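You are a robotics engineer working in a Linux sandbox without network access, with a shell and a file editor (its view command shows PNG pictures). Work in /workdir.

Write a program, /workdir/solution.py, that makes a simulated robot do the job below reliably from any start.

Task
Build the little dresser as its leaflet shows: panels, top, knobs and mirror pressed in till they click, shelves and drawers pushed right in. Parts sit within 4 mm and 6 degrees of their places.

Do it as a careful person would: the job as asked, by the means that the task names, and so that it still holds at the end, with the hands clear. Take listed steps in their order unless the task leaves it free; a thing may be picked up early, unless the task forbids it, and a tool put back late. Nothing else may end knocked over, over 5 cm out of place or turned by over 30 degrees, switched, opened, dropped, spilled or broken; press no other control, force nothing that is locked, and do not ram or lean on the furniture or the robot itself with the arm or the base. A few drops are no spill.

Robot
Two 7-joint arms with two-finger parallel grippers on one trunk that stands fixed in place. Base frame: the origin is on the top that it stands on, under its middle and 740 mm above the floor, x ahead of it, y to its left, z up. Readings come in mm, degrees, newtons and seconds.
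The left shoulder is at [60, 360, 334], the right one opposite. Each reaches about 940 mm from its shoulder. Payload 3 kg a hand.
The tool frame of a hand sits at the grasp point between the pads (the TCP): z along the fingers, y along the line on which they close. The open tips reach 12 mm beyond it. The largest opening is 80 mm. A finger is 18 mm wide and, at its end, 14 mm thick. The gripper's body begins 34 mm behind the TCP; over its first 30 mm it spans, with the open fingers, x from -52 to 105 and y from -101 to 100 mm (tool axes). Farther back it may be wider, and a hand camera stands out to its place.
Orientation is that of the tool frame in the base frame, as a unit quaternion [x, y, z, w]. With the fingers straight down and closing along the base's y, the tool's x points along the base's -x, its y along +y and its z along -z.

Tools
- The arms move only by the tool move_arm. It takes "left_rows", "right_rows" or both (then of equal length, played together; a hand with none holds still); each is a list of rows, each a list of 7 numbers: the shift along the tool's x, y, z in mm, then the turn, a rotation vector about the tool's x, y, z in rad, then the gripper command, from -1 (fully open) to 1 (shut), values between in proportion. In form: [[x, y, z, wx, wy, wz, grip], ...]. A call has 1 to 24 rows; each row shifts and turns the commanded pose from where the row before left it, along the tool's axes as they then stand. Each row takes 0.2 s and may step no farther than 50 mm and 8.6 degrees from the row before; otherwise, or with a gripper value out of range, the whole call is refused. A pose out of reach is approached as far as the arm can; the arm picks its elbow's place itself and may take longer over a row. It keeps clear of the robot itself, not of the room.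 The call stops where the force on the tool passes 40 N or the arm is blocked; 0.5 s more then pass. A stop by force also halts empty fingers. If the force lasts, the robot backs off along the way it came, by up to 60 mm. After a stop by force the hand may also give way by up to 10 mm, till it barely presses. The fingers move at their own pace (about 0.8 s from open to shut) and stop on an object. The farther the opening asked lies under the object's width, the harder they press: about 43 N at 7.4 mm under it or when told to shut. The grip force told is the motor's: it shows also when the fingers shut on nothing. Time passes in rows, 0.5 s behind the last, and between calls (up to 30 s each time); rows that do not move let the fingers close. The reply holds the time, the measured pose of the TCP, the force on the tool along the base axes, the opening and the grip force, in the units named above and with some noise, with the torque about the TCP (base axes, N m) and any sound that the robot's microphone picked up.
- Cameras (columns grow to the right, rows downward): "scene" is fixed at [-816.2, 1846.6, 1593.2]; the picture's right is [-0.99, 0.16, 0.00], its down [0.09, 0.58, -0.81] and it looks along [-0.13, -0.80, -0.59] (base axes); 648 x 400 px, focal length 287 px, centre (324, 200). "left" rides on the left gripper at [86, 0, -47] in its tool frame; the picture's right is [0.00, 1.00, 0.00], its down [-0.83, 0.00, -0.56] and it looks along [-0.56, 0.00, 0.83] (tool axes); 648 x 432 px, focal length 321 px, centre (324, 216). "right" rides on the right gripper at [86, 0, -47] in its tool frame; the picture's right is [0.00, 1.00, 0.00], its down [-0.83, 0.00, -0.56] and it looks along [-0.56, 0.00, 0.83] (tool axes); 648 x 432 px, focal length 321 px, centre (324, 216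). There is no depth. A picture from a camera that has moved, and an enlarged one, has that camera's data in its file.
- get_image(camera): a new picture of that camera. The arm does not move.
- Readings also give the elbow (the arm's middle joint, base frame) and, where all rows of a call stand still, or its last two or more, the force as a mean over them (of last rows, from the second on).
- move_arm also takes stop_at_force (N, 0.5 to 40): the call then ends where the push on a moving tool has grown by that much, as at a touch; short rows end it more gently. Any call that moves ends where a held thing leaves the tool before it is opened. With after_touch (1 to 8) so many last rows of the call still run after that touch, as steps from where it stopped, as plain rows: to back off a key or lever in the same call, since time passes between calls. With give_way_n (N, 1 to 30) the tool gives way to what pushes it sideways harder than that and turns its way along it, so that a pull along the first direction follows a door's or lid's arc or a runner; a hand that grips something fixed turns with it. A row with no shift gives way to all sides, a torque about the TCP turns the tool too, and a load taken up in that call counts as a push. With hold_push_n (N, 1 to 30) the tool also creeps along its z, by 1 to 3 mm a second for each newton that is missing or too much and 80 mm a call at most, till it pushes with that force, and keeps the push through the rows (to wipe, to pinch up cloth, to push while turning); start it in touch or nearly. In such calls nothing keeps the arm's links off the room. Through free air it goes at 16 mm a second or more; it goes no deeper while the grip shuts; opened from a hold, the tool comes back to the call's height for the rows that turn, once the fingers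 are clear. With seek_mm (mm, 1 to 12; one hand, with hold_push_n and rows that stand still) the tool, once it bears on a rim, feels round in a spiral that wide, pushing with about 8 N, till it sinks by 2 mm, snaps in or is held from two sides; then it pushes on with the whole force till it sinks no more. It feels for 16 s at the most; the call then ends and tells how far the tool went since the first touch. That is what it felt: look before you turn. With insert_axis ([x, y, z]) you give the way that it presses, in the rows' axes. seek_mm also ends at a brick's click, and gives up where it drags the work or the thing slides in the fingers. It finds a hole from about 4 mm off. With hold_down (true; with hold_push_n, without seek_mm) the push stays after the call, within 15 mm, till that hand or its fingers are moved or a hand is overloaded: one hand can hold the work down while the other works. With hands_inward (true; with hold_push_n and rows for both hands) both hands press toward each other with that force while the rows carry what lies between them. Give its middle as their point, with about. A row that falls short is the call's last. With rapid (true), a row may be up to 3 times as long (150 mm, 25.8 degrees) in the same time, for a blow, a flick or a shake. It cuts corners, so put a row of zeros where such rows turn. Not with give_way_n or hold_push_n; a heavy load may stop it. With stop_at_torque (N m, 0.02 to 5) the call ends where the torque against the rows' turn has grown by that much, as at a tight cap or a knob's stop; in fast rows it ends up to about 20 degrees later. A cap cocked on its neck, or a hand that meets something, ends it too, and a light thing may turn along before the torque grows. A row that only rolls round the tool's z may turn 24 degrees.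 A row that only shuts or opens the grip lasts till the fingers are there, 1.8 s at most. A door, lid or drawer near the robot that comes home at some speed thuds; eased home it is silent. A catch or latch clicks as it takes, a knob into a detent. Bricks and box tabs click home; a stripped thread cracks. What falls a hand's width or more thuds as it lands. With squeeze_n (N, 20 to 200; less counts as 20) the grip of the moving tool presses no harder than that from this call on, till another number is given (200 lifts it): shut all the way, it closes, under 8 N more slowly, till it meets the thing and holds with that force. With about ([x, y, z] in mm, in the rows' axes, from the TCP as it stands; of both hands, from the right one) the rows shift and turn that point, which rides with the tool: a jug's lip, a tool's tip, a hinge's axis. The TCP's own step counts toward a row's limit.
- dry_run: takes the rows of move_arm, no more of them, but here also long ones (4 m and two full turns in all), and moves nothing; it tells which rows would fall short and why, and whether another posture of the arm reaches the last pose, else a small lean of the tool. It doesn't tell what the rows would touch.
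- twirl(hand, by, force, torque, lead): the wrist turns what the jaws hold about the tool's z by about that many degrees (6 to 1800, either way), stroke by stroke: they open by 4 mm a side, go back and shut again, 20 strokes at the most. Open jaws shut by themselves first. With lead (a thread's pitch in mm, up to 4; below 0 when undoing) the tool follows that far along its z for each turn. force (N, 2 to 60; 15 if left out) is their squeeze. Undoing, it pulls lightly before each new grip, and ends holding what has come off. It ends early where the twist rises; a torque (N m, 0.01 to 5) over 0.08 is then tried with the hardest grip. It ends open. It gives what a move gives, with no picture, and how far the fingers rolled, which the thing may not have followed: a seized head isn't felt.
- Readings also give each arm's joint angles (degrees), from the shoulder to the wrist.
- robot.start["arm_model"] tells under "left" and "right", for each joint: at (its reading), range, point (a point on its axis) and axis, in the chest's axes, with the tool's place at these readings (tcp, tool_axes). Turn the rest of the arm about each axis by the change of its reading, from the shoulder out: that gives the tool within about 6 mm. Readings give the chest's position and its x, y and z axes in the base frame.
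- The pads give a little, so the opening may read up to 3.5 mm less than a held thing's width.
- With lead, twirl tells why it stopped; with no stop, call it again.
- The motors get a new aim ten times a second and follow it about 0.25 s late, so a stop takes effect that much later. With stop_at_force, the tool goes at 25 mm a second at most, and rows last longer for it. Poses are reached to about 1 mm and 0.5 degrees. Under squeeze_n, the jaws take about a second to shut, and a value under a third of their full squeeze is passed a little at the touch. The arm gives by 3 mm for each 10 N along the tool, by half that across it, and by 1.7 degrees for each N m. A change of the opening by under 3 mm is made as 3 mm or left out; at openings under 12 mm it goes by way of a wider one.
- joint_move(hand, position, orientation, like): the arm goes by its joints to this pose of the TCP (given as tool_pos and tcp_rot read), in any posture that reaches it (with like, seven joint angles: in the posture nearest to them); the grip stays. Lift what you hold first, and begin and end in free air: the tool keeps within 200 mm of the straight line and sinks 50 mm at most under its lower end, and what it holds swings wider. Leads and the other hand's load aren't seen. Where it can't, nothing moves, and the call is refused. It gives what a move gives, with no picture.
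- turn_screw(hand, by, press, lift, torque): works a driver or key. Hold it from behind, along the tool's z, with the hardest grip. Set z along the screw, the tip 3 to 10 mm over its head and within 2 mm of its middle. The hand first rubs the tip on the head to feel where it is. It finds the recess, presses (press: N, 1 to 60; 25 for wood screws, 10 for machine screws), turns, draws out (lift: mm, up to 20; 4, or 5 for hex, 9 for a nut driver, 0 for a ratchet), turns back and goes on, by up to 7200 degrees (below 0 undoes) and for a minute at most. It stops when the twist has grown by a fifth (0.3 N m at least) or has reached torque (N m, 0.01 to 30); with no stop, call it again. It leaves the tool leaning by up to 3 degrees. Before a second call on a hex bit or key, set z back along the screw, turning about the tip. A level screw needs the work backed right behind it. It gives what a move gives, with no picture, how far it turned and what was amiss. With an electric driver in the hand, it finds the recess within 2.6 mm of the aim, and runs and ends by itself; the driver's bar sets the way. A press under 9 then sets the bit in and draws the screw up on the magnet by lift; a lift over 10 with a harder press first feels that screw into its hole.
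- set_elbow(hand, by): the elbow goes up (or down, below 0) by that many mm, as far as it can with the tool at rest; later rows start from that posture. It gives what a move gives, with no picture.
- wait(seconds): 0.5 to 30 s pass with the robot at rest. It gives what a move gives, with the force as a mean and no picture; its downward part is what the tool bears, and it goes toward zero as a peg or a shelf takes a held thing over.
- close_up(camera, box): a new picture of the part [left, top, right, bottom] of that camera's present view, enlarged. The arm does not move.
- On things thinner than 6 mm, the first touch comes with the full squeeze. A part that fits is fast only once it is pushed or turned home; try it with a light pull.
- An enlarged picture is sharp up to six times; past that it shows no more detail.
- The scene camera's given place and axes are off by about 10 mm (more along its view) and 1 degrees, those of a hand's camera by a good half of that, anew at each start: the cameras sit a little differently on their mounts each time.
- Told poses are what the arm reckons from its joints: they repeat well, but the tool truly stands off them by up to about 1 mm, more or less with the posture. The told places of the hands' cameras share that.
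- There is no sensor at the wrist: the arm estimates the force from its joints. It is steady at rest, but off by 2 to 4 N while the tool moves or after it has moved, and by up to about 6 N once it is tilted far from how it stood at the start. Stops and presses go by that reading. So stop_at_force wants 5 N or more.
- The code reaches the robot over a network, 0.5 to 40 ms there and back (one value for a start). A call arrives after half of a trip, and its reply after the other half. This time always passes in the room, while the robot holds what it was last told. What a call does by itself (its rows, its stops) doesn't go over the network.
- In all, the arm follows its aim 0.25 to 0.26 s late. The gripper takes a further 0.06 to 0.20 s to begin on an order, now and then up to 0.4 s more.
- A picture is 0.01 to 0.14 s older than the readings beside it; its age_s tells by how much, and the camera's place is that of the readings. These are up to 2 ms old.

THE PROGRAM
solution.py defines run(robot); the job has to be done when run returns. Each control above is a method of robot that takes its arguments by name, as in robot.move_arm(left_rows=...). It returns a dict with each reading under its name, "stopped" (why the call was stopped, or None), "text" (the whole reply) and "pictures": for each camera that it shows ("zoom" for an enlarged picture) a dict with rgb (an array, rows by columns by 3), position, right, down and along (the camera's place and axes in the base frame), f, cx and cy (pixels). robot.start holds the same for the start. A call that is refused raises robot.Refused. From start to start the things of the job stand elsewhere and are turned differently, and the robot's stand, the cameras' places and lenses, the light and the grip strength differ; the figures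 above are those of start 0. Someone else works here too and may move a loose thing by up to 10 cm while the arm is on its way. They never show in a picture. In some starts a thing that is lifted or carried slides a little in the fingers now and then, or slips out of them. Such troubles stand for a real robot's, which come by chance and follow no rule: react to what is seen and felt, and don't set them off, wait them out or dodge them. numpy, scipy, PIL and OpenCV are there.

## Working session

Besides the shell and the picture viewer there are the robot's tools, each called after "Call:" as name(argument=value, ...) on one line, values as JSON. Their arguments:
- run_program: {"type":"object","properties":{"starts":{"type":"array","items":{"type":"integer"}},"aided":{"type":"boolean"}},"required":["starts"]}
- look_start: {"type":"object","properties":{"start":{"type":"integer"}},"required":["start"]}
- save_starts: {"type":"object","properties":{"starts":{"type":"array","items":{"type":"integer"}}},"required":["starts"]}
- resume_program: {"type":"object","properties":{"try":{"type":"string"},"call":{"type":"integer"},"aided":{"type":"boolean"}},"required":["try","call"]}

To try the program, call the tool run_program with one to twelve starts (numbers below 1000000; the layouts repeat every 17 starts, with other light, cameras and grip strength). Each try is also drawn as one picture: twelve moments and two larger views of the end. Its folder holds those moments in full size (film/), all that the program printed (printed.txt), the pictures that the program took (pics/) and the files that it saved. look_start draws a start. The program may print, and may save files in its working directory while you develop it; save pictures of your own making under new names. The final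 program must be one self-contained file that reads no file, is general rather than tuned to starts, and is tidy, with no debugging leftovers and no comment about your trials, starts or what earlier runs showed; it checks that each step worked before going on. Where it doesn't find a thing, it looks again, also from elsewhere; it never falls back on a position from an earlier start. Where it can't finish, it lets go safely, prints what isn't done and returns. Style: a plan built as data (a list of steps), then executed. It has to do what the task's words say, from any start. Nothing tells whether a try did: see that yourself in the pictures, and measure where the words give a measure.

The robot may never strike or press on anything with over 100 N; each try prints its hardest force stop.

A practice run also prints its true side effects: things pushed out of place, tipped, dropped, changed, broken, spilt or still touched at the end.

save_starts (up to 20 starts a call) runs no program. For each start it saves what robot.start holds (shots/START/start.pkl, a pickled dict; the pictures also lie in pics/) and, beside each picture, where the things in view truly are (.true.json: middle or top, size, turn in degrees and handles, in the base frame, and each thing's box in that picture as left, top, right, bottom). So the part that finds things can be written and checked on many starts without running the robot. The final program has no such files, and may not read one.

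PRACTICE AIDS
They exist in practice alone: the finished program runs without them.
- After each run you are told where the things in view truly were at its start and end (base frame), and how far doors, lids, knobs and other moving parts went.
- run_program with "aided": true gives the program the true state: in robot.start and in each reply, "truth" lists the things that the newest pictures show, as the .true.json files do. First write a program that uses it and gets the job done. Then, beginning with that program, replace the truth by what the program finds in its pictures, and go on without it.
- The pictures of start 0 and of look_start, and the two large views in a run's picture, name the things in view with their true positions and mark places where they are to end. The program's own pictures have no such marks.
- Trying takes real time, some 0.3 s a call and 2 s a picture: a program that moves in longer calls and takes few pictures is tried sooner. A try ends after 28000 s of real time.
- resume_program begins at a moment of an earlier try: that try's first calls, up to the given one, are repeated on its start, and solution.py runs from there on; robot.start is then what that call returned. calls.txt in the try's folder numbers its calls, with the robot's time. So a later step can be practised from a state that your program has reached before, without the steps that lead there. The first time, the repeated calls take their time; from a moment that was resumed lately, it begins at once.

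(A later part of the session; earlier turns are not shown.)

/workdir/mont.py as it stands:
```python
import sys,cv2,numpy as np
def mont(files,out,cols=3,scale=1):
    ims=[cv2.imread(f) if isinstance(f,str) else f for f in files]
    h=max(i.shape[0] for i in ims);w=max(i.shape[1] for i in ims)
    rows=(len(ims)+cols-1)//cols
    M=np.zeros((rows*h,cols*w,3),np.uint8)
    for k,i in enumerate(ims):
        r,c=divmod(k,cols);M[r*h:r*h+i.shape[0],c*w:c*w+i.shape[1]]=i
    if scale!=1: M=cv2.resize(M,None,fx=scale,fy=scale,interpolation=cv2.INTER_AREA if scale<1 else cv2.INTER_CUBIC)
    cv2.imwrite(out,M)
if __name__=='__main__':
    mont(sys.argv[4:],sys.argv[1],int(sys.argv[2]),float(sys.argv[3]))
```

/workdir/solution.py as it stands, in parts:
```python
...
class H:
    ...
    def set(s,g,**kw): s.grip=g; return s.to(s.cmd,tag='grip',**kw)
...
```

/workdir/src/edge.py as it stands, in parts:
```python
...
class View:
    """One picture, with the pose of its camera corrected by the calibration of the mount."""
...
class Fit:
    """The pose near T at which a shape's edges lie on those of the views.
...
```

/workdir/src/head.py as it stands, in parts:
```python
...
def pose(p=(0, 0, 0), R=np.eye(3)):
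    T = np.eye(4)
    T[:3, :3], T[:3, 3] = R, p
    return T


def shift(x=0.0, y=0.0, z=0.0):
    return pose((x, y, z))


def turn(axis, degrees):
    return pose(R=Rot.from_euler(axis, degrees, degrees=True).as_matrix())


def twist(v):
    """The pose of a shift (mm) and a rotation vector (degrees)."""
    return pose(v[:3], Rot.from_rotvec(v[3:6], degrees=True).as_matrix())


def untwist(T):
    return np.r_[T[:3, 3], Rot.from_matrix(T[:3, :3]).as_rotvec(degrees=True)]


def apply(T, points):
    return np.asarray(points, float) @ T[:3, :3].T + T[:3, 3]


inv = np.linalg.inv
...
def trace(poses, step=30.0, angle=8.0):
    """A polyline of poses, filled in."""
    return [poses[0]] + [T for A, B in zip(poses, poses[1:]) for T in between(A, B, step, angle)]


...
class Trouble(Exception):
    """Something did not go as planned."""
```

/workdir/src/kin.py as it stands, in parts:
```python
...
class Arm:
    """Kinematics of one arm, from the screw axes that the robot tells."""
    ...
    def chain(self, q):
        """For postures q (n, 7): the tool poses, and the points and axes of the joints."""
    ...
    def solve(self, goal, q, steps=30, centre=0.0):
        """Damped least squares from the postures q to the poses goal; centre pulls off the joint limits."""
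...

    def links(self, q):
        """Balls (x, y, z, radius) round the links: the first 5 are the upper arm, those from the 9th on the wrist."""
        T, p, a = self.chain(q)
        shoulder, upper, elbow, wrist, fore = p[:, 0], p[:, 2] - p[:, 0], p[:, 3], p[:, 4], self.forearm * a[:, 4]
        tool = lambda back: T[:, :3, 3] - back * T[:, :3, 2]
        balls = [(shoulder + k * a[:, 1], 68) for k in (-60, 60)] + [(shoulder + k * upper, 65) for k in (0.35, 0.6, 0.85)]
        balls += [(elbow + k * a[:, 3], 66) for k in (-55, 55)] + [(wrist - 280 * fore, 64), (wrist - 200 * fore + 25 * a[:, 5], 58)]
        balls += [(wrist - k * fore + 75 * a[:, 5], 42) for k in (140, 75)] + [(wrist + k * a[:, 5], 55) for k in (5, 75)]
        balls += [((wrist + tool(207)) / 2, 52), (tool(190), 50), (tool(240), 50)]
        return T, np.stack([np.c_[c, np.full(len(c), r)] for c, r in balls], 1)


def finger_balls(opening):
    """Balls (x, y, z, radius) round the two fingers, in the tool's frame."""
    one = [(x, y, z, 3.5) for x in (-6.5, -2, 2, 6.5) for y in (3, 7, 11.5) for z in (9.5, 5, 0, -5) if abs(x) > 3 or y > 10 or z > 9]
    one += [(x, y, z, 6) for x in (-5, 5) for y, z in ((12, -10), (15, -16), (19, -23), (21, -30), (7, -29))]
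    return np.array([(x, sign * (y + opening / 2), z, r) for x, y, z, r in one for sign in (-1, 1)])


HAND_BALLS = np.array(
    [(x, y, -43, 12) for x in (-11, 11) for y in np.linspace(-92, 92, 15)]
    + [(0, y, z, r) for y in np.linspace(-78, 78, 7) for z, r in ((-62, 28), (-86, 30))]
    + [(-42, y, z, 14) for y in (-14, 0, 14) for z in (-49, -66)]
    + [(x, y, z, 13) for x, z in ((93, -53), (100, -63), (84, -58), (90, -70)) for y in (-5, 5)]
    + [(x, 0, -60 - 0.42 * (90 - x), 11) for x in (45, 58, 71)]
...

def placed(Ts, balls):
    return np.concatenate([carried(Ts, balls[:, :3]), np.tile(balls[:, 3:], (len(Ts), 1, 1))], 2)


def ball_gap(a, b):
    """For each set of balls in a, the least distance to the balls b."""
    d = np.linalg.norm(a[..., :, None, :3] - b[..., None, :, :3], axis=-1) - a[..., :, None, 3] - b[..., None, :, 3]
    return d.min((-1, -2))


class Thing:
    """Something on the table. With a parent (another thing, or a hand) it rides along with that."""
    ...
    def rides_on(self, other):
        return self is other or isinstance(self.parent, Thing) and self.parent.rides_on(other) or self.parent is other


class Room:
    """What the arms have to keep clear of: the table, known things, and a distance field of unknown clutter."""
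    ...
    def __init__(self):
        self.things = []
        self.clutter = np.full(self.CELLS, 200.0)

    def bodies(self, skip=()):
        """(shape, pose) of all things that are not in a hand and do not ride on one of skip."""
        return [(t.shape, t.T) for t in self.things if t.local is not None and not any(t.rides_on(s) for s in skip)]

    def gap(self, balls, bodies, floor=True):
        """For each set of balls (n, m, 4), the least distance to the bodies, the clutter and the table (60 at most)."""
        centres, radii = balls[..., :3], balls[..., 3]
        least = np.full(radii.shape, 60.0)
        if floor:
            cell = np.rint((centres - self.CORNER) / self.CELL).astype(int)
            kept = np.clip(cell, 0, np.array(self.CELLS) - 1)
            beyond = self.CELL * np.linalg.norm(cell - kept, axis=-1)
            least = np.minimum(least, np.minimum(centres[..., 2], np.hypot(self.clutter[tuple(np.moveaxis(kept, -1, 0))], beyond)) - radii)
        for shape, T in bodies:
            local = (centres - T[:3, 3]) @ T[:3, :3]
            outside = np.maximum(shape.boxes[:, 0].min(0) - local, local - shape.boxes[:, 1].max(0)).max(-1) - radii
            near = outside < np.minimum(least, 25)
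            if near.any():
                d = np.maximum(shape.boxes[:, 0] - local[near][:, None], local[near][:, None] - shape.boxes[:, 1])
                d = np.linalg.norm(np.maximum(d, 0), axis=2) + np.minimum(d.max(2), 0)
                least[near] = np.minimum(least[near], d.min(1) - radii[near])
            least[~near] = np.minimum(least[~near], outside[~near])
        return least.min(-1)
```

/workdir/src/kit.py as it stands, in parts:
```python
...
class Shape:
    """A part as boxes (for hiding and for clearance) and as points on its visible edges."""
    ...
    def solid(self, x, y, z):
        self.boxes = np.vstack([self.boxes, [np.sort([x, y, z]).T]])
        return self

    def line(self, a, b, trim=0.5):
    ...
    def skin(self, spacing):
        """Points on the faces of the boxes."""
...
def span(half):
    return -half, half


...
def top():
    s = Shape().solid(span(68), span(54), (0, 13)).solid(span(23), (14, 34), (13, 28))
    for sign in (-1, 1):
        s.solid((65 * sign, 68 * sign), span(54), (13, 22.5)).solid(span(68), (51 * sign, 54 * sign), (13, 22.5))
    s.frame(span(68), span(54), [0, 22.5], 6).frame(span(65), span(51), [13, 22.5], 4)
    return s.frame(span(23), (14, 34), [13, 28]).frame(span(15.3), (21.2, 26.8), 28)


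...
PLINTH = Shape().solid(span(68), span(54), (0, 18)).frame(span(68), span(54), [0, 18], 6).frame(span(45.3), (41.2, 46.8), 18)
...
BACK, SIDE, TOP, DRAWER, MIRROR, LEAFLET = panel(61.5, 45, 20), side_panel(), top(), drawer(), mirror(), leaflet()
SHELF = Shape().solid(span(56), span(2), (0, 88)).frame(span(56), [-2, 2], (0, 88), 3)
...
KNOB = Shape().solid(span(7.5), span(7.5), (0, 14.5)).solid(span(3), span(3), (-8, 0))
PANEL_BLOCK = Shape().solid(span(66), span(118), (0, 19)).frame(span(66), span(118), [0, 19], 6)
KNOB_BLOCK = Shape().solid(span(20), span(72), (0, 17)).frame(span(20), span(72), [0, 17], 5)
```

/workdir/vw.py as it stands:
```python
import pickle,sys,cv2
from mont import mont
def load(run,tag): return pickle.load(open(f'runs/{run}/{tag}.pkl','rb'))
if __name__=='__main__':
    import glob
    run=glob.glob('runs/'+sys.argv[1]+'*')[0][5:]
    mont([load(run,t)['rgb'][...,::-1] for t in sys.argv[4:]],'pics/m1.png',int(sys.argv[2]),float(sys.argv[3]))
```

```bash
cd /workdir; python3 - <<'EOF'
s=open('src/kin.py').read()
a=s.index('    def links(self, q):'); b=s.index('def finger_balls')
s=s[:a]+'''    def links(self, q):
        """The tool poses, and balls (x, y, z, radius) round the upper arm, the forearm and the wrist."""
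        T, p, a = self.chain(q)
        shoulder, elbow, wrist, fore = p[:, 0], p[:, 3], p[:, 4], self.forearm * a[:, 4]
        tool = lambda back: T[:, :3, 3] - back * T[:, :3, 2]
        upper = [(shoulder + k * a[:, 1], 68) for k in (-60, 60)] + [(shoulder + k * (p[:, 2] - shoulder), 65) for k in (0.35, 0.6, 0.85)]
        lower = [(elbow + k * a[:, 3], 66) for k in (-55, 55)] + [(wrist - 280 * fore, 64), (wrist - 200 * fore, 64)]
        lower += [(wrist - k * fore + side * a[:, 5], 40) for k in (140, 75) for side in (-72, 72)]
        end = [(wrist + k * a[:, 5], 54) for k in (-72, 0, 72)] + [((wrist + tool(207)) / 2, 52), (tool(190), 50), (tool(240), 50)]
        return T, *(np.stack([np.c_[c, np.full(len(c), r)] for c, r in balls], 1) for balls in (upper, lower, end))


'''+s[b:]
s=s.replace('''def placed(Ts, balls):''','''ROUGH_BALLS = np.array([(0, y, -8, 22) for y in (-40, -14, 14, 40)] + [(0, y, -64, 38) for y in (-74, -25, 25, 74)]
                       + [(-38, 0, -58, 27), (90, 0, -61, 24), (55, 0, -75, 22), (0, 0, -135, 52), (20, 50, -118, 48), (20, -50, -118, 48)])
MAST = np.array([(-90, 0, z, 45) for z in range(40, 850, 60)] + [(-90, 0, 880, 90)])


def placed(Ts, balls):''')
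s=s.replace('''        return self is other or isinstance(self.parent, Thing) and self.parent.rides_on(other) or self.parent is other''',
'''        return other is self or other is self.parent or isinstance(self.parent, Thing) and self.parent.rides_on(other)

    def put(self, T, parent=None):
        self.local, self.parent = T if parent is None else inv(parent.T) @ T, parent''')
s=s.replace('''        self.things = []
''','''        self.things = [Thing("wall", Shape().solid((770, 900), span(2000), (0, 2000)), np.eye(4))]
''')
s=s.replace('''        """(shape, pose) of all things that are not in a hand and do not ride on one of skip."""
        return [(t.shape, t.T) for t in self.things if t.local is not None and not any(t.rides_on(s) for s in skip)]
''','''        """(shape, pose) of all things that do not ride on one of skip."""
        return [(t.shape, t.T) for t in self.things if t.local is not None and not any(t.rides_on(s) for s in skip)]

    def riders(self, base):
        """(shape, pose in the frame of base) of all that rides on base, a thing or a hand."""
        back = inv(base.T)
        return [(t.shape, back @ t.T) for t in self.things if t.local is not None and t.rides_on(base)]
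''')
open('src/kin.py','w').write(s)
EOF
cat > src/hand.py <<'EOF'


# ---------------------------------------------------------------- moving a hand

def skin_balls(bodies, spacing, radius=0.0):
    points = np.vstack([np.empty((0, 3))] + [apply(T, shape.skin(spacing)) for shape, T in bodies])
    points = points[np.unique(np.rint(1.5 * points / spacing), axis=0, return_index=True)[1]] if radius else points
    return np.c_[points, np.full(len(points), radius)]


class Hand:
    """One arm with its gripper and its camera."""

    def __init__(self, cell, name):
        self.cell, self.robot, self.room, self.name = cell, cell.robot, cell.room, name
        start = cell.reading
        self.arm = Arm(start["arm_model"][name], start["chest position"], start["chest axes"])
        self.aim, self.opening, self.mount = self.T, 80.0, np.eye(4)
        self.rest = np.radians([-80 * np.sign(self.arm.points[0, 1]), -40, 0, 125, 0, 95, 0])
        self.rng = np.random.default_rng(1)

    def read(self, key):
        return np.array(self.cell.reading[f"{self.name}_{key}"], float)

    @property
    def T(self):
        return pose(self.read("tool_pos"), Rot.from_quat(self.read("tcp_rot")).as_matrix())

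    @property
    def q(self):
        return np.radians(self.read("joint angles"))

    @property
    def width(self):
        return float(self.read("grip_width"))

    @property
    def other(self):
        return next(hand for hand in self.cell.hands if hand is not self)

    # -- straight moves

    def rows(self, poses):
        steps = [inv(A) @ B for A, B in zip([self.aim] + poses, poses)]
        return [[*step[:3, 3].tolist(), *Rot.from_matrix(step[:3, :3]).as_rotvec().tolist(), 1 - self.opening / 40] for step in steps]

    def move(self, *poses, step=40.0, angle=8.0, **options):
        """Straight through the poses. Tells whether the way was free."""
        poses = trace([self.aim, *poses], step, angle)[1:]
        for k in range(0, len(poses), 24):
            reply = self.cell.call("move_arm", **{self.name + "_rows": self.rows(poses[k:k + 24])}, **options)
            self.aim = self.T if reply["stopped"] else poses[k:k + 24][-1]
            if reply["stopped"]:
                return False
        return True

    def glide(self, *poses, **options):
        """A move that has to get through."""
        if not self.move(*poses, **options) or np.linalg.norm((self.T - poses[-1])[:3, 3]) > 8:
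            self.aim = self.T
            raise Trouble(f"the {self.name} hand did not get where it should")

    def can_follow(self, poses):
        return "every row is in reach" in self.robot.dry_run(**{self.name + "_rows": self.rows(poses)})["text"]

    def settle(self, goal, tip=np.eye(4), tolerance=0.3):
        """Corrects the aim till the frame tip, which rides on the tool, reads as it should."""
        for _ in range(5):
            error = untwist(inv(self.T @ tip) @ goal @ tip)
            if np.abs(error).max() < tolerance:
                break
            self.move(self.aim @ tip @ twist(error) @ inv(tip), step=6)

    def open(self, opening, **options):
        self.opening = float(np.clip(opening, 0, 80))
        self.move(self.aim, **options)

    # -- clearance

    def body(self, q, load):
        """The balls round the arm, from the upper arm out, and those round the hand and its load."""
        T, *links = self.arm.links(q)
        return *links, placed(T, ROUGH_BALLS), placed(T, load)

    def elbow_room(self, q, load, neighbour):
        """For postures q, the least gap between the arm's own parts, and to the balls neighbour."""
        upper, lower, wrist, hand, load = self.body(q, load)
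        end = np.concatenate([wrist, hand, load], 1)
        gaps = [ball_gap(end, self.arm.column), ball_gap(end, upper), ball_gap(lower, self.arm.column) + 15,
                ball_gap(np.concatenate([hand[:, :-3], load], 1), lower) + 10,
                ball_gap(np.concatenate([upper[:, 2:], lower, end], 1), np.vstack([neighbour, MAST, self.other.arm.column])) - 30]
        return np.min(gaps, 0)

    def neighbour(self, q=None):
        other = self.other
        balls = other.body((other.q if q is None else q)[None], skin_balls(self.room.riders(other), 40, 15))
        return np.concatenate(balls, 1)[0]

    def fits(self, poses, opening, near=(), load=(), margin=4.0):
        """What the hand and its load have to spare along the poses, beyond the margin (which the things near are let into)."""
        poses = trace(poses, 12, 5)
        balls = placed(poses, np.vstack([HAND_BALLS, finger_balls(opening)]))
        loose = [thing for thing in near if not isinstance(thing, tuple)]
        close = [body for body in near if isinstance(body, tuple)] + [(s, t.T @ T) for t in loose for s, T in self.room.riders(t)]
        far = self.room.bodies([self, *loose])
        spare = min(self.room.gap(balls, far, lift=margin - 1).min() - margin, self.room.gap(balls, close, False).min() + 0.5)
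        if len(load) and spare > 0:
            spare = min(spare, self.room.gap(placed(poses, skin_balls(load, 15)), far, lift=60).min() - 2)
        return spare

    def postures(self, poses, load=(), skip=(), beside=None):
        """(cost, posture) for those postures at the first pose from which the arm can follow the others, best first."""
        arm, poses = self.arm, trace(poses, 40, 10)
        seeds = np.vstack([self.q, self.rng.uniform(arm.lo, arm.hi, (48, 7))])
        seeds[1:, 0] = np.arctan2(*(poses[-1][:2, 3] - arm.points[0, :2])[::-1]) * arm.axes[0, 2] + self.rng.uniform(-1.3, 1.3, 48)
        q, good = arm.solve(poses[-1], seeds, 28, 0.3)
        q = q[good]
        way = [q[np.unique(np.rint(q / 0.2), axis=0, return_index=True)[1]]]
        for goal in poses[-2::-1]:
            if len(way[0]):
                q, good = arm.solve(goal, way[0], 6)
                good &= (np.abs(q - way[0]).max(1) < 0.5) & (arm.slack(q) > 4)
                way = [step[good] for step in [q] + way]
        if not len(way[0]):
            return []
        q, shape = np.concatenate(way), (len(way), -1)
        balls = np.concatenate(arm.links(q)[2:], 1)
        room = self.room.gap(balls, self.room.bodies([self, *skip])) - 8
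        own = self.elbow_room(q, skin_balls(load, 40, 10), self.neighbour(self.other.rest if beside is None else beside)) - 10
        spare, slack = np.minimum(room, own).reshape(shape).min(0), arm.slack(q).reshape(shape).min(0)
        cost = 20 / (spare.clip(0, 30) + 8) + 20 / slack.clip(1, 30) + 0.15 * np.abs(way[0] - self.q).sum(1) + 0.3 * np.abs(way[0][:, 2])
        return [(cost[k], way[0][k]) for k in np.argsort(cost) if spare[k] > 0 and slack[k] > 4]

    # -- moves by the joints

    def route(self, goal, margin):
        """Postures that lead to goal, with straight and free lines in joint space between them."""
        arm, ends = self.arm, np.array([self.q, goal])
        load, bodies, neighbour = skin_balls(self.room.riders(self), 30, 8), self.room.bodies([self]), self.neighbour()

        def clearance(q):
            balls = np.concatenate(self.body(q, load)[1:], 1)
            return np.minimum(self.room.gap(balls, bodies), self.elbow_room(q, load, neighbour))

        def free(a, b):
            q = np.linspace(a, b, 2 + int(np.abs(b - a).max() / 0.035))
            eased = at_ends - 3 + 60 * np.abs(q[:, None] - ends).max(2)
            return (clearance(q) >= np.minimum(margin, eased.min(1))).all()

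        at_ends, T = clearance(ends), arm.chain(ends)[0]
        if free(*ends):
            return ends
        raised = [arm.solve(shift(z=z) @ T, ends)[0] for z in (60, 140, 250)]
        blends = self.rng.uniform(size=(400, 7))
        blends = blends * raised[2][0] + (1 - blends) * raised[2][1] + self.rng.normal(size=(400, 7)) * self.rng.uniform(0.1, 1, (400, 1))
        nodes = np.vstack(raised + [blends.clip(arm.lo + 0.15, arm.hi - 0.15)])
        nodes = np.vstack([ends, nodes[(clearance(nodes) > margin) & (arm.slack(nodes) > 5)][:70]])
        length = np.linalg.norm((nodes[:, None] - nodes) * (2, 2, 1.5, 1.5, 0.7, 0.7, 0.4), axis=2) ** 1.2 + 0.5
        checked = set()
        for _ in range(250):
            distance, before = dijkstra(length, indices=1, return_predecessors=True)
            if not np.isfinite(distance[0]):
                break
            path = [0]
            while path[-1] != 1:
                path.append(before[path[-1]])
            for a, b in zip(path, path[1:]):
                if (a, b) not in checked and not free(nodes[a], nodes[b]):
                    length[a, b] = length[b, a] = 0
                    break
                checked.add((a, b))
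            else:
                return nodes[path]
        return None

    def travel(self, goal):
        """Through free air to a posture, in hops so short that the robot takes them straight."""
        for margin in (30, 30, 18, 18):
            route = self.route(goal, margin)
            if route is None:
                self.other.park()
                continue
            hops = [q for a, b in zip(route, route[1:]) for q in np.linspace(a, b, 2 + int(np.abs(b - a) @ (1, 1, 1, 1, 0.5, 0.5, 0.1) / 1.3))[1:]]
            try:
                for q in hops:
                    self.hop(q)
                return
            except self.robot.Refused:
                self.other.park()
        raise Trouble(f"the {self.name} arm found no free way")

    def hop(self, q):
        T = self.arm.chain(q[None])[0][0]
        reply = self.cell.call("joint_move", hand=self.name, position=T[:3, 3].tolist(),
                               orientation=Rot.from_matrix(T[:3, :3]).as_quat().tolist(), like=np.degrees(q).tolist())
        self.aim = self.T if reply["stopped"] else T
        if reply["stopped"]:
            raise Trouble(f"the {self.name} arm met something on its way")

    def park(self):
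        if np.abs(self.q - self.rest)[:6].max() > 0.3 and not self.cell.parking:
            self.cell.parking = True
            try:
                self.travel(np.r_[self.rest[:6], self.q[6]])
            finally:
                self.cell.parking = False

    def enter(self, poses, postures=None, **conditions):
        """Goes to the first of the poses, in a posture from which the robot will follow the others."""
        if postures is None:
            postures = self.postures(poses, self.room.riders(self), **conditions)
        for _, q in postures[:3]:
            if ball_gap(np.concatenate(self.body(q[None], np.empty((0, 4))), 1), self.neighbour())[0] < 150 and "beside" not in conditions:
                self.other.park()
            self.travel(q)
            self.move(poses[0])
            if len(poses) < 2 or self.can_follow(poses[1:]):
                return
        raise Trouble(f"the {self.name} arm does not reach")


class Cell:
    """The robot with its two hands, its latest readings, and the room."""

    def __init__(self, robot):
        self.robot, self.reading, self.room, self.parking, self.sounds = robot, robot.start, Room(), False, []
        self.hands = [Hand(self, name) for name in ("left", "right")]

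    def call(self, control, **arguments):
        self.reading = getattr(self.robot, control)(**arguments)
        self.sounds += [line for line in self.reading["text"].splitlines() if line.startswith("heard")]
        return self.reading
EOF
python3 - <<'EOF'
s=open('/workdir/src/kin.py').read()
s=s.replace('''    def gap(self, balls, bodies, floor=True):
        """For each set of balls (n, m, 4), the least distance to the bodies, the clutter and the table (60 at most)."""''','''    def gap(self, balls, bodies, floor=True, lift=0.0):
        """For each set of balls (n, m, 4), the least distance to the bodies, the clutter and the table (taken lift lower)."""''')
s=s.replace("np.minimum(centres[..., 2], np.hypot(","np.minimum(centres[..., 2] + lift, np.hypot(")
s=s.replace("near = outside < np.minimum(least, 25)","near = outside < least")
s=s.replace("            least[~near] = np.minimum(least[~near], outside[~near])\n","")
s=s.replace("least = np.full(radii.shape, 60.0)","least = np.full(radii.shape, 45.0)")
s=s.replace("return least.min(-1)","return least.min(-1, initial=45.0)")
open('/workdir/src/kin.py','w').write(s)
EOF
cat > x0.py <<'EOF'
# ---- experiment helpers
import pickle,time
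np.set_printoptions(precision=2,suppress=True,linewidth=200)
MNT=pickle.load(open('/workdir/M6.pkl','rb'))
DOWN=turn('y',180)
def st(h,tag=''):
    l=h.cell.reading
    extra=[x for x in l['text'].split('\n') if not any(x.startswith(p) for p in('left','right','chest','head','clock','stops so'))]
    print(tag,l['clock'],h.T[:3,3],'F',h.read('ft_force'),'M',h.read('moment'),'w',h.width,[e[:60] for e in extra])
def shot(h,tag,k=1,c=(324,216)):
    w,hh=324/k,216/k
    p=h.robot.close_up(camera=h.name,box=[int(c[0]-w),int(c[1]-hh),int(c[0]+w),int(c[1]+hh)])['pictures']['zoom'] if k>1 else h.robot.get_image(camera=h.name)['pictures'][h.name]
    p['last']={a:b for a,b in h.cell.reading.items() if a not in('pictures','truth')}; p['hand']=h.name
    pickle.dump(p,open(tag+'.pkl','wb')); return View(p,MNT[h.name])
CAMERA=pose((86,0,-47),np.array([[0,1,0],[-0.8265,0,-0.563],[-0.563,0,0.8265]]).T)
def watch(h,target,dist,az,el):
    a,e=np.radians([az,el]); al=np.array([np.cos(a)*np.cos(e),np.sin(a)*np.cos(e),-np.sin(e)]); rt=np.array([np.sin(a),-np.cos(a),0])
    o=[]
    for roll in (0,90,180,270):
        T=pose(np.array(target)-dist*al,np.array([rt,np.cross(al,rt),al]).T)@turn('z',roll)@inv(CAMERA); T[:3,:3]=Rot.from_matrix(T[:3,:3]).as_matrix()
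        if h.fits([T,T],h.opening,margin=20)>0: o+=[(c+(roll>0),q,T) for c,q in h.postures([T],beside=h.other.q)[:1]]
    if not o: print('cannot watch'); return False
    c,q,T=min(o,key=lambda x:x[0]); h.enter([T],[(c,q)],beside=1); return True
def press(h,d=(0,0,-1),n=10,step=1.5,fmax=34,snaps=1):
    for i in range(n):
        ok=h.move(shift(*(step*np.array(d)))@h.aim); st(h,'press')
        snaps-=h.cell.reading['text'].count('snap')
        if snaps<=0 or not ok or np.linalg.norm(h.read('ft_force'))>fmax: break
    h.move(h.T)
def world6(c,PL):
    W={}
    def add(n,s,T,par=None): W[n]=Thing(n,s,T,W.get(par)); c.room.things.append(W[n])
    add('plinth',PLINTH,PL); add('back',BACK,shift(0,44,18),'plinth')
    for k,x in enumerate((-59,59)): add(f'side{k}',SIDE,shift(x,-3,18)@turn('z',90),'plinth')
    add('top',TOP,shift(265,412.3)@turn('z',25.5)); add('block',PANEL_BLOCK,shift(495.3,395.6)@turn('z',-1))
    add('mirror',MIRROR,shift(0,-102.5,19),'block'); add('shelf0',SHELF,shift(0,-20.5,5),'block'); add('shelf1',SHELF,shift(0,-61.5,5),'block')
    for k,(x,y,a) in enumerate(((250,-19,177),(425,-14,180),(256,-163,174))): add(f'drawer{k}',DRAWER,shift(x,y)@turn('z',a)@turn('x',90)@shift(z=44.35))
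    add('kb',KNOB_BLOCK,shift(421,-137)@turn('z',-126))
    for k in range(3): add(f'knob{k}',KNOB,shift(0,50*k-50,17),'kb')
    add('leaflet',LEAFLET,shift(626,31)@turn('z',-90)); add('div',Shape().solid(span(60),span(70),(0,70)),shift(265,635))
    return W
def choose(hands,ways,opening,near=(),load=()):
    o=[]
    for i,w in enumerate(ways):
        for h in hands:
            f=h.fits(w,opening,near,load); p=h.postures(w,load) if f>0 else []
            print('way',i,h.name,round(f,1),len(p),round(p[0][0],2) if p else '')
            if p: o.append((p[0][0],i,h,p))
    return min(o,key=lambda x:x[0])[1:]
EOF
cat > e1.py <<'EOF'
def run(robot):
    c=Cell(robot); L,Rr=c.hands; L.opening=24
    PL=shift(292.95,141.2)@turn('z',-121.9); W=world6(c,PL); top=W['top']
    gs=[shift(0,24,26)@turn('z',90)@turn('z',f)@DOWN for f in (0,180)]
    t0=time.time()
    i,h,p=choose([L],[[shift(z=170)@top.T@g,top.T@g] for g in gs],62,[top]); g=gs[i]; print(time.time()-t0)
    h.enter([shift(z=170)@top.T@g,top.T@g],p); h.open(62); st(h,'hover'); print(np.degrees(p[0][1]),np.degrees(h.q))
    f=Fit(TOP,top.T,[shot(h,'T0')],[2,2,.5,0,0,1]); print(untwist(inv(top.T)@f.T),f.score); top.put(f.T)
    G=top.T@g; h.glide(shift(z=25)@G); h.settle(shift(z=20)@G); h.move(shift(z=-20)@h.aim,stop_at_force=8); st(h,'down'); h.open(0); st(h,'shut'); top.put(top.T,h)
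    h.glide(shift(z=150)@h.aim); st(h,'lifted')
    f=Fit(TOP,top.T,[shot(h,'T1')],[2,2,1,1,1,1]); print(untwist(inv(top.T)@f.T),f.score); top.put(f.T,h); print('in hand',untwist(inv(g)@inv(top.local)))
    G=PL@shift(0,0,140)@inv(top.local)
    h.enter([shift(z=60)@G,G]); h.glide(shift(z=20)@G); h.settle(shift(z=14)@G,top.local)
    if watch(Rr,apply(PL,[0,0,135]),230,100,12): shot(Rr,'T2',2)
    if watch(Rr,apply(PL,[0,0,135]),230,30,12): shot(Rr,'T3',2)
EOF
cat > mk.sh <<'EOF'
cat src/head.py src/kit.py src/kin.py src/edge.py src/hand.py x0.py e1.py > solution.py; python3 -c "import ast;ast.parse(open('solution.py').read())"
EOF
sh mk.sh
```

```text
(no output)
```

Call:
resume_program(try="011_start6", call=116)

```text
start 6: the program crashed; ended at 150 s after 0 calls; force stops 0; side effects: none; picture: runs/013_start6/film.png
truly, at the start (base frame, mm): dresser plinth middle [295.0, 139.0, 9.0], turned -120.0 degrees; slide-in shelf middle [495.0, 375.0, 49.0], turned -1.0 degrees; slide-in shelf middle [494.0, 334.0, 49.0], turned -1.0 degrees; little drawer middle [250.0, -19.0, 19.0], turned 177.0 degrees; little drawer middle [425.0, -14.0, 19.0], turned -180.0 degrees; little drawer middle [256.0, -163.0, 19.0], turned 174.0 degrees; back panel middle [497.0, 498.0, 80.0], turned -1.0 degrees; side panel middle [497.0, 457.0, 80.0], turned -91.0 degrees; side panel middle [496.0, 416.0, 80.0], turned -91.0 degrees; dresser top middle [265.0, 412.0, 14.0], turned 26.0 degrees; round mirror middle [494.0, 293.0, 57.0], turned -1.0 degrees; dresser leaflet middle [626.0, 31.0, 133.0], turned -90.0 degrees; dish divider middle [265.0, 595.0, 35.0], turned -180.0 degrees; dish divider middle [265.0, 635.0, 35.0], turned -180.0 degrees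; panel block middle [495.0, 396.0, 10.0], turned -91.0 degrees; dish divider middle [265.0, 675.0, 35.0], turned -180.0 degrees
truly, at the end (base frame, mm): dresser plinth middle [295.0, 140.0, 9.0], turned -121.0 degrees; slide-in shelf middle [494.0, 334.0, 49.0], turned -1.0 degrees; little drawer middle [250.0, -19.0, 19.0], turned 177.0 degrees; little drawer middle [425.0, -14.0, 19.0], turned -180.0 degrees; little drawer middle [256.0, -163.0, 19.0], turned 174.0 degrees; back panel middle [333.0, 117.0, 79.0], turned 59.0 degrees; side panel middle [262.0, 91.0, 79.0], turned -121.0 degrees; side panel middle [323.0, 192.0, 79.0], turned -122.0 degrees; dresser top middle [265.0, 412.0, 14.0], turned 26.0 degrees; drawer knob middle [380.0, -108.0, 20.0], turned -126.0 degrees; drawer knob middle [421.0, -137.0, 20.0], turned -126.0 degrees; drawer knob middle [462.0, -166.0, 20.0], turned -126.0 degrees; round mirror middle [494.0, 293.0, 57.0], turned -1.0 degrees; panel block middle [495.0, 396.0, 10.0], turned -91.0 degrees; pink corner tray middle [292.0, -340.0, 15.0], turned -90.0 degrees; dresser leaflet middle [626.0, 31.0, 133.0], turned -90.0 degrees
way 0 left 0.5 0 
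way 1 left 0.5 0 
Traceback (most recent call last):
  File "solution.py", line 763, in run
    i,h,p=choose([L],[[shift(z=170)@top.T@g,top.T@g] for g in gs],62,[top]); g=gs[i]; print(time.time()-t0)
          ~~~~~~^^^^^^^^^^^^^^^^^^^^^^^^^^^^^^^^^^^^^^^^^^^^^^^^^^^^^^^^^^^
  File "solution.py", line 757, in choose
    return min(o,key=lambda x:x[0])[1:]
           ~~~^^^^^^^^^^^^^^^^^^^^^
ValueError: min() iterable argument is empty
```

```bash
cd /workdir; cat > off.py <<'EOF'
import pickle,time
exec(''.join(open(f'/workdir/src/{n}.py').read() for n in('head','kit','kin','edge','hand'))+open('/workdir/x0.py').read()+open('/workdir/dbg.py').read())
class Fake:
    class Refused(Exception): pass
    def __init__(s,n): s.start=pickle.load(open(f'/workdir/shots/{n}/start.pkl','rb'))
EOF
cat > t2.py <<'EOF'
exec(open('off.py').read())
c=Cell(Fake(6)); L,Rr=c.hands
PL=shift(292.95,141.2)@turn('z',-121.9); W=world6(c,PL); top=W['top']
for f in (0,180):
    G=top.T@shift(0,24,26)@turn('z',90)@turn('z',f)@DOWN
    q,ok=L.arm.solve(G,L.rng.uniform(L.arm.lo,L.arm.hi,(300,7)),40,0.3); q=q[ok]
    q=q[np.unique(np.rint(q/0.3),axis=0,return_index=True)[1]]
    upper,lower,wrist,hand,load=L.body(q,np.empty((0,4))); end=np.concatenate([wrist,hand],1)
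    o=np.c_[np.degrees(q),L.arm.slack(q),ball_gap(end,L.arm.column),ball_gap(end,upper),ball_gap(lower,L.arm.column),ball_gap(hand[:,:-3],lower)]
    print(np.round(o[np.argsort(-o[:,7])][:10]))
print(np.degrees(L.rest),L.arm.chain(L.rest[None])[0][0],Rr.arm.chain(Rr.rest[None])[0][0])
EOF
python3 t2.py
```

```text
[[  -9.   16.    6.  162.  133.   -2.  -21.   12.   30.   98.  102.  148.]
 [ -33.   16.   -5.  163. -132.   -2. -151.   11.   30.   97.  100.  145.]
 [  -7.   16.    4.  163.  130.   -1.  -17.   11.   30.   95.   95.  149.]
 [ -36.   16.   -4.  163. -129.   -1. -154.   11.   30.   95.   94.  147.]
 [ -37.   16.   -3.  164. -128.   -1. -156.   10.   30.   94.   91.  147.]
 [   0.   15.   -1.  165.  124.    0.   -9.    9.   30.   89.   81.  153.]
 [   1.   15.   -1.  165.  124.    0.   -8.    9.   30.   88.   80.  153.]
 [ -56.   15.   12.  167. -117.    4. -172.    7.   30.   75.   64.  155.]
 [ -70.   16.   24.  168. -113.    7. -178.    6.   30.   60.   54.  159.]
 [ -73.   16.   26.  169. -113.    7. -179.    5.   30.   56.   52.  160.]]
[[ -43.   15.    1.  165. -124.    0.   17.    9.   30.   88.   80.  150.]
 [ -43.   15.    2.  165. -123.    0.   17.    9.   30.   87.   79.  150.]
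 [ -61.   15.   17.  168. -116.    5.    6.    6.   30.   70.   60.  156.]
 [  25.   15.  -21.  168.  114.    6. -174.    6.   30.   65.   56.  157.]
 [  37.   17.  -31.  169.  112.    9. -170.    5.   27.   48.   48.  156.]
 [ -88.   18.   39.  170. -110.   12.   -4.    4.   21.   35.   43.  159.]
 [  51.   19.  -43.  170.  109.   14. -165.    4.   18.   29.   40.  154.]
 [-100.   21.   48.  171. -109.   17.   -8.    3.   13.   21.   37.  158.]
 [  59.   22.  -50.  171.  108.   17. -162.    3.   12.   19.   36.  154.]
 [-102.   22.   50.  171. -108.   18.   -9.    3.   12.   18.   35.  158.]]
[-80. -40.   0. 125.   0.  95.   0.] [[ -0.17  -0.98   0.   115.93]
 [ -0.98   0.17   0.   678.36]
 [ -0.    -0.    -1.   537.87]
 [  0.     0.     0.     1.  ]] [[ -0.17  -0.98   0.   116.1 ]
 [ -0.98   0.17  -0.   -41.62]
 [  0.    -0.    -1.   537.68]
 [  0.     0.     0.     1.  ]]
```

```bash
cd /workdir; sed -i 's/np.radians(\[-80 \* np.sign(self.arm.points\[0, 1\]), -40/np.radians([80 * np.sign(self.arm.points[0, 1] * self.arm.axes[0, 2]), -40/' src/hand.py
cat > t2.py <<'EOF'
exec(open('off.py').read())
c=Cell(Fake(6)); L,Rr=c.hands
print(Rr.arm.axes,np.degrees(Rr.arm.at),np.degrees(Rr.arm.lo),np.degrees(Rr.arm.hi),Rr.arm.chain(Rr.rest[None])[0][0])
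PL=shift(292.95,141.2)@turn('z',-121.9); W=world6(c,PL); top=W['top']
for a,op in((90,62),(0,23)):
  for f in (0,180):
    for lean in (0,-20,20,-35,35):
        g=shift(0,24,13+1.5+12*np.cos(np.radians(lean))+9*abs(np.sin(np.radians(lean))))@turn('z',a+f)@turn('y',lean)@DOWN
        w=[shift(z=120)@top.T@g,top.T@g]; t0=time.time(); fit=L.fits(w,op,[top]); t1=time.time()
        o=[[round(x[0],1) for x in h.postures(w)[:3]] for h in c.hands]
        print(a,f,lean,round(fit,1),o,round(t1-t0,3),round(time.time()-t1,3))
EOF
python3 t2.py
```

```text
[[ 0.    0.    1.  ]
 [-0.59  0.81  0.  ]
 [ 0.35  0.26  0.9 ]
 [-0.65  0.76  0.03]
 [ 0.68  0.59 -0.43]
 [-0.66  0.75  0.  ]
 [ 0.    0.   -1.  ]] [36.21 25.83  4.52 90.02 -2.18 64.23 41.2 ] [-164.  -99. -164.    6. -164.  -33. -209.] [164.  99. 164. 174. 164. 179. 119.] [[  -0.17    0.98   -0.    116.52]
 [   0.98    0.17    0.   -678.66]
 [   0.     -0.     -1.    537.68]
 [   0.      0.      0.      1.  ]]
90 0 0 1.0 [[], []] 0.003 0.028
90 0 -20 1.7 [[], []] 0.003 0.055
90 0 20 1.7 [[], []] 0.003 0.032
90 0 -35 2.0 [[], []] 0.003 0.043
90 0 35 2.0 [[], []] 0.003 0.029
90 180 0 1.0 [[], []] 0.003 0.029
90 180 -20 1.7 [[], []] 0.003 0.03
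90 180 20 1.7 [[], []] 0.004 0.037
90 180 -35 0.0 [[], []] 0.003 0.03
90 180 35 2.0 [[], []] 0.003 0.034
0 0 0 1.0 [[], []] 0.003 0.027
0 0 -20 1.0 [[], []] 0.003 0.037
0 0 20 1.0 [[], []] 0.003 0.032
0 0 -35 1.0 [[], []] 0.003 0.035
0 0 35 1.0 [[np.float64(3.3), np.float64(3.5), np.float64(3.5)], []] 0.003 0.036
0 180 0 1.0 [[], []] 0.003 0.029
0 180 -20 1.0 [[], []] 0.003 0.03
0 180 20 1.0 [[], []] 0.003 0.039
0 180 -35 1.0 [[np.float64(3.6), np.float64(3.7), np.float64(3.8)], []] 0.003 0.034
0 180 35 1.0 [[], []] 0.003 0.038
```

```bash
cd /workdir; cat > t2.py <<'EOF'
exec(open('off.py').read())
c=Cell(Fake(6)); L,Rr=c.hands
PL=shift(292.95,141.2)@turn('z',-121.9); W=world6(c,PL); top=W['top']
for h,a,lean in((L,0,20),(L,0,0),(Rr,90,20),(Rr,90,-20),(Rr,90,35),(Rr,90,-35)):
    g=shift(0,24,28)@turn('z',a)@turn('y',lean)@DOWN
    poses=trace([shift(z=120)@top.T@g,top.T@g],40,10)
    q,ok=h.arm.solve(poses[-1],h.rng.uniform(h.arm.lo,h.arm.hi,(300,7)),40,0.3); q=q[ok]; print(h.name,a,lean,len(q))
    q=q[np.argsort(-h.arm.slack(q))][:3]
    for P in poses[::-1]:
        if len(q): q,ok=h.arm.solve(P,q,6); print(np.round(np.degrees(q[0])),ok,h.arm.slack(q),h.elbow_room(q,np.empty((0,4)),h.neighbour(h.other.rest)))
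EOF
python3 t2.py
```

```text
left 0 20 137
[-93. -71. 109. 166.  88.  80. -49.] [ True  True  True] [7.66 7.63 7.62] [17.21 16.85 17.13]
[-88. -71.  99. 169.  80.  83. -47.] [ True  True  True] [5.18 5.04 4.98] [1.85 1.42 1.46]
[-84. -72.  89. 170.  71.  86. -45.] [ True  True  True] [3.87 3.64 3.54] [-0.71 -0.72 -0.93]
[-81. -75.  79. 170.  62.  91. -44.] [ True  True  True] [3.91 3.62 3.49] [9.32 9.83 9.43]
left 0 0 78
[  -5.   15.    4.  164.  126.   -1. -102.] [ True  True  True] [9.71 9.6  9.54] [28.94 28.94 28.94]
[-74.  14.  71. 167. 120. -16. -99.] [ True  True False] [6.89 5.61 0.  ] [ 20.6   10.12 -20.41]
[-104.   16.   97.  164.  138.  -24. -122.] [ True  True  True] [8.97 6.99 1.44] [25.1  25.1  21.74]
[-125.   21.  117.  163.  144.  -33. -129.] [ True False False] [0.32 0.   0.  ] [26.69 30.57 32.1 ]
right 90 20 0
right 90 -20 144
[ 74.  69.   1.  58.  20.  39. -55.] [ True  True  True] [30.09 30.05 30.05] [-30.37 -27.7  -31.34]
[ 74.  64.   0.  62.  20.  41. -54.] [ True  True  True] [35.36 35.32 35.31] [-57.49 -54.25 -58.68]
[ 75.  59.  -0.  64.  20.  43. -54.] [ True  True  True] [39.87 39.84 39.82] [-80.07 -76.61 -81.34]
[ 75.  55.  -1.  65.  19.  46. -53.] [ True  True  True] [43.73 43.72 43.67] [-84.43 -81.58 -85.46]
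right 90 35 0
right 90 -35 144
[ 73.  66.   3.  66.  47.  28. -80.] [ True  True  True] [32.95 32.93 32.91] [-22.96 -20.27 -19.46]
[ 74.  61.   2.  70.  46.  30. -78.] [ True  True  True] [38.28 38.28 38.27] [-46.72 -45.54 -45.17]
[ 74.  56.   0.  73.  45.  32. -76.] [ True  True  True] [43.05 43.07 43.06] [-64.62 -63.61 -63.29]
[ 75.  52.  -1.  75.  44.  34. -74.] [ True  True  True] [47.3  47.35 47.35] [-67.5  -66.86 -66.65]
```

```bash
cd /workdir; cat > t2.py <<'EOF'
exec(open('off.py').read())
c=Cell(Fake(6)); L,Rr=c.hands
q=np.radians([[74,69,1,58,20,39,-55],[75,55,-1,65,19,46,-53]])
a=np.concatenate(Rr.body(q,np.empty((0,4))),1); b=Rr.neighbour(L.rest)
for k in (0,1):
    d=np.linalg.norm(a[k][:,None,:3]-b[None,:,:3],axis=2)-a[k][:,None,3]-b[None,:,3]; i,j=np.unravel_index(d.argmin(),d.shape); print(d.min(),i,j,a[k][i],b[j])
print(a[0][:20]); print(b[:20])
EOF
python3 t2.py
```

```text
2.99035522408316 12 0 [165.1  270.61 270.94  40.  ] [118.95 349.43 334.    68.  ]
-55.10609000677235 15 0 [179.74 324.44 346.46  54.  ] [118.95 349.43 334.    68.  ]
[[ 117.83 -376.69  334.     68.  ]
 [   2.46 -343.67  334.     68.  ]
 [  88.55 -260.88  373.64   65.  ]
 [ 108.85 -189.95  401.96   65.  ]
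 [ 129.14 -119.02  430.27   65.  ]
 [ 201.08  -62.54  369.34   66.  ]
 [  95.15  -32.94  371.13   66.  ]
 [ 183.83   80.    373.53   64.  ]
 [ 200.27  141.75  325.39   64.  ]
 [ 273.46  155.66  268.53   40.  ]
 [ 151.74  220.45  310.05   40.  ]
 [ 286.82  205.83  229.41   40.  ]
 [ 165.1   270.61  270.94   40.  ]
 [ 302.23  263.71  184.28   54.  ]
 [ 241.37  296.11  205.04   54.  ]
 [ 180.51  328.5   225.8    54.  ]
 [ 263.93  332.89  213.86   52.  ]
 [ 283.92  375.06  206.77   50.  ]
 [ 291.46  359.21  253.58   50.  ]
 [ 292.68  449.78   36.28   22.  ]]
[[118.95 349.43 334.    68.  ]
 [  0.76 370.22 334.    68.  ]
 [ 47.52 289.79 418.73  65.  ]
 [ 38.71 239.77 479.25  65.  ]
 [ 29.9  189.75 539.77  65.  ]
 [ 89.74 212.49 629.14  66.  ]
 [-18.6  231.56 629.14  66.  ]
 [ 52.25 316.96 720.34  64.  ]
 [ 66.06 395.44 727.32  64.  ]
 [147.34 441.83 732.57  40.  ]
 [  5.51 466.79 732.56  40.  ]
 [158.56 505.6  738.24  40.  ]
 [ 16.74 530.56 738.23  40.  ]
 [171.51 579.19 744.79  54.  ]
 [100.6  591.66 744.78  54.  ]
 [ 29.69 604.14 744.78  54.  ]
 [108.25 635.   744.83  52.  ]
 [115.91 678.33 727.87  50.  ]
 [115.9  678.32 777.87  50.  ]
 [155.32 671.42 545.88  22.  ]]
```

```bash
cd /workdir; python3 - <<'EOF'
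s=open('e1.py').read()
s=s.replace("gs=[shift(0,24,26)@turn('z',90)@turn('z',f)@DOWN for f in (0,180)]","gs=[shift(0,24,29)@turn('z',f)@turn('y',l)@DOWN for f,l in ((0,35),(180,-35))]")
s=s.replace('170','100').replace('62','23')
open('e1.py','w').write(s)
EOF
sh mk.sh
```

```text
(no output)
```

Call:
resume_program(try="011_start6", call=116)

```text
start 6: the program ran to its end; ended at 182 s after 35 calls; force stops 0; side effects: dr top is still touched; picture: runs/014_start6/film.png
truly, at the start (base frame, mm): dresser plinth middle [295.0, 139.0, 9.0], turned -120.0 degrees; slide-in shelf middle [495.0, 375.0, 49.0], turned -1.0 degrees; slide-in shelf middle [494.0, 334.0, 49.0], turned -1.0 degrees; little drawer middle [250.0, -19.0, 19.0], turned 177.0 degrees; little drawer middle [425.0, -14.0, 19.0], turned -180.0 degrees; little drawer middle [256.0, -163.0, 19.0], turned 174.0 degrees; back panel middle [497.0, 498.0, 80.0], turned -1.0 degrees; side panel middle [497.0, 457.0, 80.0], turned -91.0 degrees; side panel middle [496.0, 416.0, 80.0], turned -91.0 degrees; dresser top middle [265.0, 412.0, 14.0], turned 26.0 degrees; round mirror middle [494.0, 293.0, 57.0], turned -1.0 degrees; dresser leaflet middle [626.0, 31.0, 133.0], turned -90.0 degrees; dish divider middle [265.0, 595.0, 35.0], turned -180.0 degrees; dish divider middle [265.0, 635.0, 35.0], turned -180.0 degrees; panel block middle [495.0, 396.0, 10.0], turned -91.0 degrees; dish divider middle [265.0, 675.0, 35.0], turned -180.0 degrees
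truly, at the end (base frame, mm): dresser plinth middle [295.0, 140.0, 9.0], turned -121.0 degrees; slide-in shelf middle [494.0, 334.0, 49.0], turned -1.0 degrees; little drawer middle [250.0, -19.0, 19.0], turned 177.0 degrees; little drawer middle [425.0, -14.0, 19.0], turned -180.0 degrees; little drawer middle [256.0, -163.0, 19.0], turned 174.0 degrees; back panel middle [333.0, 117.0, 79.0], turned 59.0 degrees; side panel middle [262.0, 91.0, 79.0], turned -121.0 degrees; side panel middle [323.0, 192.0, 79.0], turned -122.0 degrees; dresser top middle [292.0, 141.0, 167.0], turned -121.0 degrees; drawer knob middle [380.0, -108.0, 20.0], turned -126.0 degrees; drawer knob middle [421.0, -137.0, 20.0], turned -126.0 degrees; drawer knob middle [462.0, -166.0, 20.0], turned -126.0 degrees; round mirror middle [494.0, 293.0, 57.0], turned -1.0 degrees; dresser leaflet middle [626.0, 31.0, 133.0], turned -90.0 degrees; knob block middle [421.0, -137.0, 9.0], turned -126.0 degrees; panel block middle [495.0, 396.0, 10.0], turned -91.0 degrees
way 0 left 1.0 16 3.36
way 1 left 1.0 14 3.53
0.06725025177001953
hover 158.8 [254.5 434.  129.3] F [-0.2  1.1  0. ] M [-0.1  -0.2   0.34] w 23.4 []
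[-95.39 -72.42  89.12 160.45  57.03  97.38 -47.4 ] [-95.  -66.9  88.2 161.   54.7  93.1 -45.1]
[-0.27 -0.26  0.79  0.    0.   -0.43] 0.8116213234161663
down 164.6 [253.8 433.5  29.4] F [ 0.5  2.2 -0.2] M [0.01 0.04 0.37] w 23.4 []
shut 165.5 [253.8 433.5  29.4] F [ 0.4  2.  -0.1] M [-0.03 -0.01  0.33] w 19.6 []
lifted 166.8 [254.5 433.5 179.8] F [-1.7  2.5 -3.2] M [-0.15 -0.2   0.31] w 19.6 []
[-0.92  0.64  0.17 -0.34 -0.41 -0.46] 0.8496201984311728
in hand [-0.27 -0.6   0.32 -0.07  0.59 -0.61]
cannot watch
cannot watch
```

```bash
cd /workdir; python3 - <<'EOF'
s=open('e1.py').read()
s=s.replace("shift(292.95,141.2)@turn('z',-121.9)","shift(295.4,139.3)@turn('z',-121)")
s=s[:s.index("    if watch(Rr")]
s+='''    for az in (100,60,140,30):
        if watch(Rr,apply(PL,[0,0,135]),280,az,28): shot(Rr,'T2',3); break
    h.move(shift(z=-16)@h.aim,step=2,stop_at_force=8); st(h,'touch'); print(untwist(inv(PL@shift(0,0,140))@top.T)); shot(Rr,'T3',3)
    press(h,n=14,snaps=3); print(untwist(inv(PL@shift(0,0,140))@top.T)); shot(Rr,'T4',3)
    h.open(23); h.glide(shift(z=80)@h.aim); shot(Rr,'T5',3); print(c.sounds)
'''
open('e1.py','w').write(s)
EOF
sh mk.sh
```

```text
(no output)
```

Call:
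resume_program(try="011_start6", call=116)

```text
start 6: the program ran to its end; ended at 198 s after 54 calls; force stops 0; side effects: none; picture: runs/015_start6/film.png
truly, at the start (base frame, mm): dresser plinth middle [295.0, 139.0, 9.0], turned -120.0 degrees; slide-in shelf middle [495.0, 375.0, 49.0], turned -1.0 degrees; slide-in shelf middle [494.0, 334.0, 49.0], turned -1.0 degrees; little drawer middle [250.0, -19.0, 19.0], turned 177.0 degrees; little drawer middle [425.0, -14.0, 19.0], turned -180.0 degrees; little drawer middle [256.0, -163.0, 19.0], turned 174.0 degrees; back panel middle [497.0, 498.0, 80.0], turned -1.0 degrees; side panel middle [497.0, 457.0, 80.0], turned -91.0 degrees; side panel middle [496.0, 416.0, 80.0], turned -91.0 degrees; dresser top middle [265.0, 412.0, 14.0], turned 26.0 degrees; round mirror middle [494.0, 293.0, 57.0], turned -1.0 degrees; dresser leaflet middle [626.0, 31.0, 133.0], turned -90.0 degrees; dish divider middle [265.0, 595.0, 35.0], turned -180.0 degrees; dish divider middle [265.0, 635.0, 35.0], turned -180.0 degrees; panel block middle [495.0, 396.0, 10.0], turned -91.0 degrees; dish divider middle [265.0, 675.0, 35.0], turned -180.0 degrees
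truly, at the end (base frame, mm): dresser plinth middle [295.0, 139.0, 9.0], turned -121.0 degrees; slide-in shelf middle [495.0, 375.0, 49.0], turned -1.0 degrees; slide-in shelf middle [494.0, 334.0, 49.0], turned -1.0 degrees; little drawer middle [250.0, -19.0, 19.0], turned 177.0 degrees; little drawer middle [425.0, -14.0, 19.0], turned -180.0 degrees; little drawer middle [256.0, -163.0, 19.0], turned 174.0 degrees; back panel middle [333.0, 117.0, 79.0], turned 59.0 degrees; side panel middle [262.0, 91.0, 79.0], turned -121.0 degrees; side panel middle [323.0, 191.0, 79.0], turned -122.0 degrees; dresser top middle [296.0, 137.0, 162.0], turned -121.0 degrees; round mirror middle [494.0, 293.0, 57.0], turned -1.0 degrees; dresser leaflet middle [626.0, 31.0, 133.0], turned -90.0 degrees; pink corner tray middle [292.0, -340.0, 15.0], turned -90.0 degrees; white corner tray middle [469.0, -340.0, 15.0], turned -90.0 degrees; panel block middle [495.0, 396.0, 10.0], turned -91.0 degrees
way 0 left 1.0 16 3.36
way 1 left 1.0 14 3.53
0.06466269493103027
hover 158.8 [254.9 433.9 129.4] F [-0.1  0.7 -0.8] M [-0.11 -0.09  0.17] w 23.4 []
[-95.39 -72.42  89.12 160.45  57.03  97.38 -47.4 ] [-95.1 -67.   88.2 160.9  54.7  93.3 -44.9]
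[-0.34 -0.12  0.63  0.    0.   -0.51] 0.8175923990788188
down 164.5 [254.8 433.7  29.6] F [ 0.4  2.  -0.4] M [-0.02  0.07  0.35] w 23.4 []
shut 165.4 [254.8 433.7  29.5] F [ 0.4  2.  -0.5] M [0.01 0.08 0.35] w 19.6 []
lifted 166.8 [255.1 433.5 179.6] F [-2.   2.  -3.7] M [-0.05 -0.15  0.24] w 19.6 []
[-1.02  0.35  0.12 -0.29 -0.22 -0.27] 0.834146383173676
in hand [-1.02 -0.66 -0.55  0.01  0.42 -0.47]
touch 190.6 [315.3 125.4 177.6] F [-1.   0.3  1.7] M [-0.35 -0.03  0.13] w 19.6 ['stopped in row 6 (left hand): the force on the tool changed ']
[ 0.61  0.79  8.8  -0.17 -0.23 -0.05]
press 191.3 [315.3 125.3 177.6] F [-0.6  1.1  4.5] M [-0.3   0.31  0.03] w 19.6 []
press 192.0 [315.3 125.2 177.5] F [-0.3  0.9 10.1] M [-0.27  0.38  0.01] w 19.6 []
press 192.7 [315.4 125.2 177.4] F [-0.6  1.1 13.5] M [-0.2   0.41  0.04] w 19.6 []
press 193.4 [315.5 125.1 177.3] F [-0.8  2.  16.8] M [-0.18  0.43  0.05] w 19.6 []
press 194.1 [315.6 124.9 177.2] F [-1.6  3.9 23.4] M [-0.16  0.42  0.04] w 19.6 []
press 194.8 [315.9 124.6 177.2] F [-1.9  5.2 27.2] M [-0.2   0.43  0.06] w 19.6 []
press 195.5 [316.1 124.3 177. ] F [-2.2  6.7 33.3] M [-0.16  0.45  0.07] w 19.6 []
[ 0.91  1.92  8.45  0.23 -0.04 -0.01]
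[]
```

```bash
cd /workdir; python3 vw.py 015 2 1 T2 T3 T4 T5
```

```text
(no output)
```

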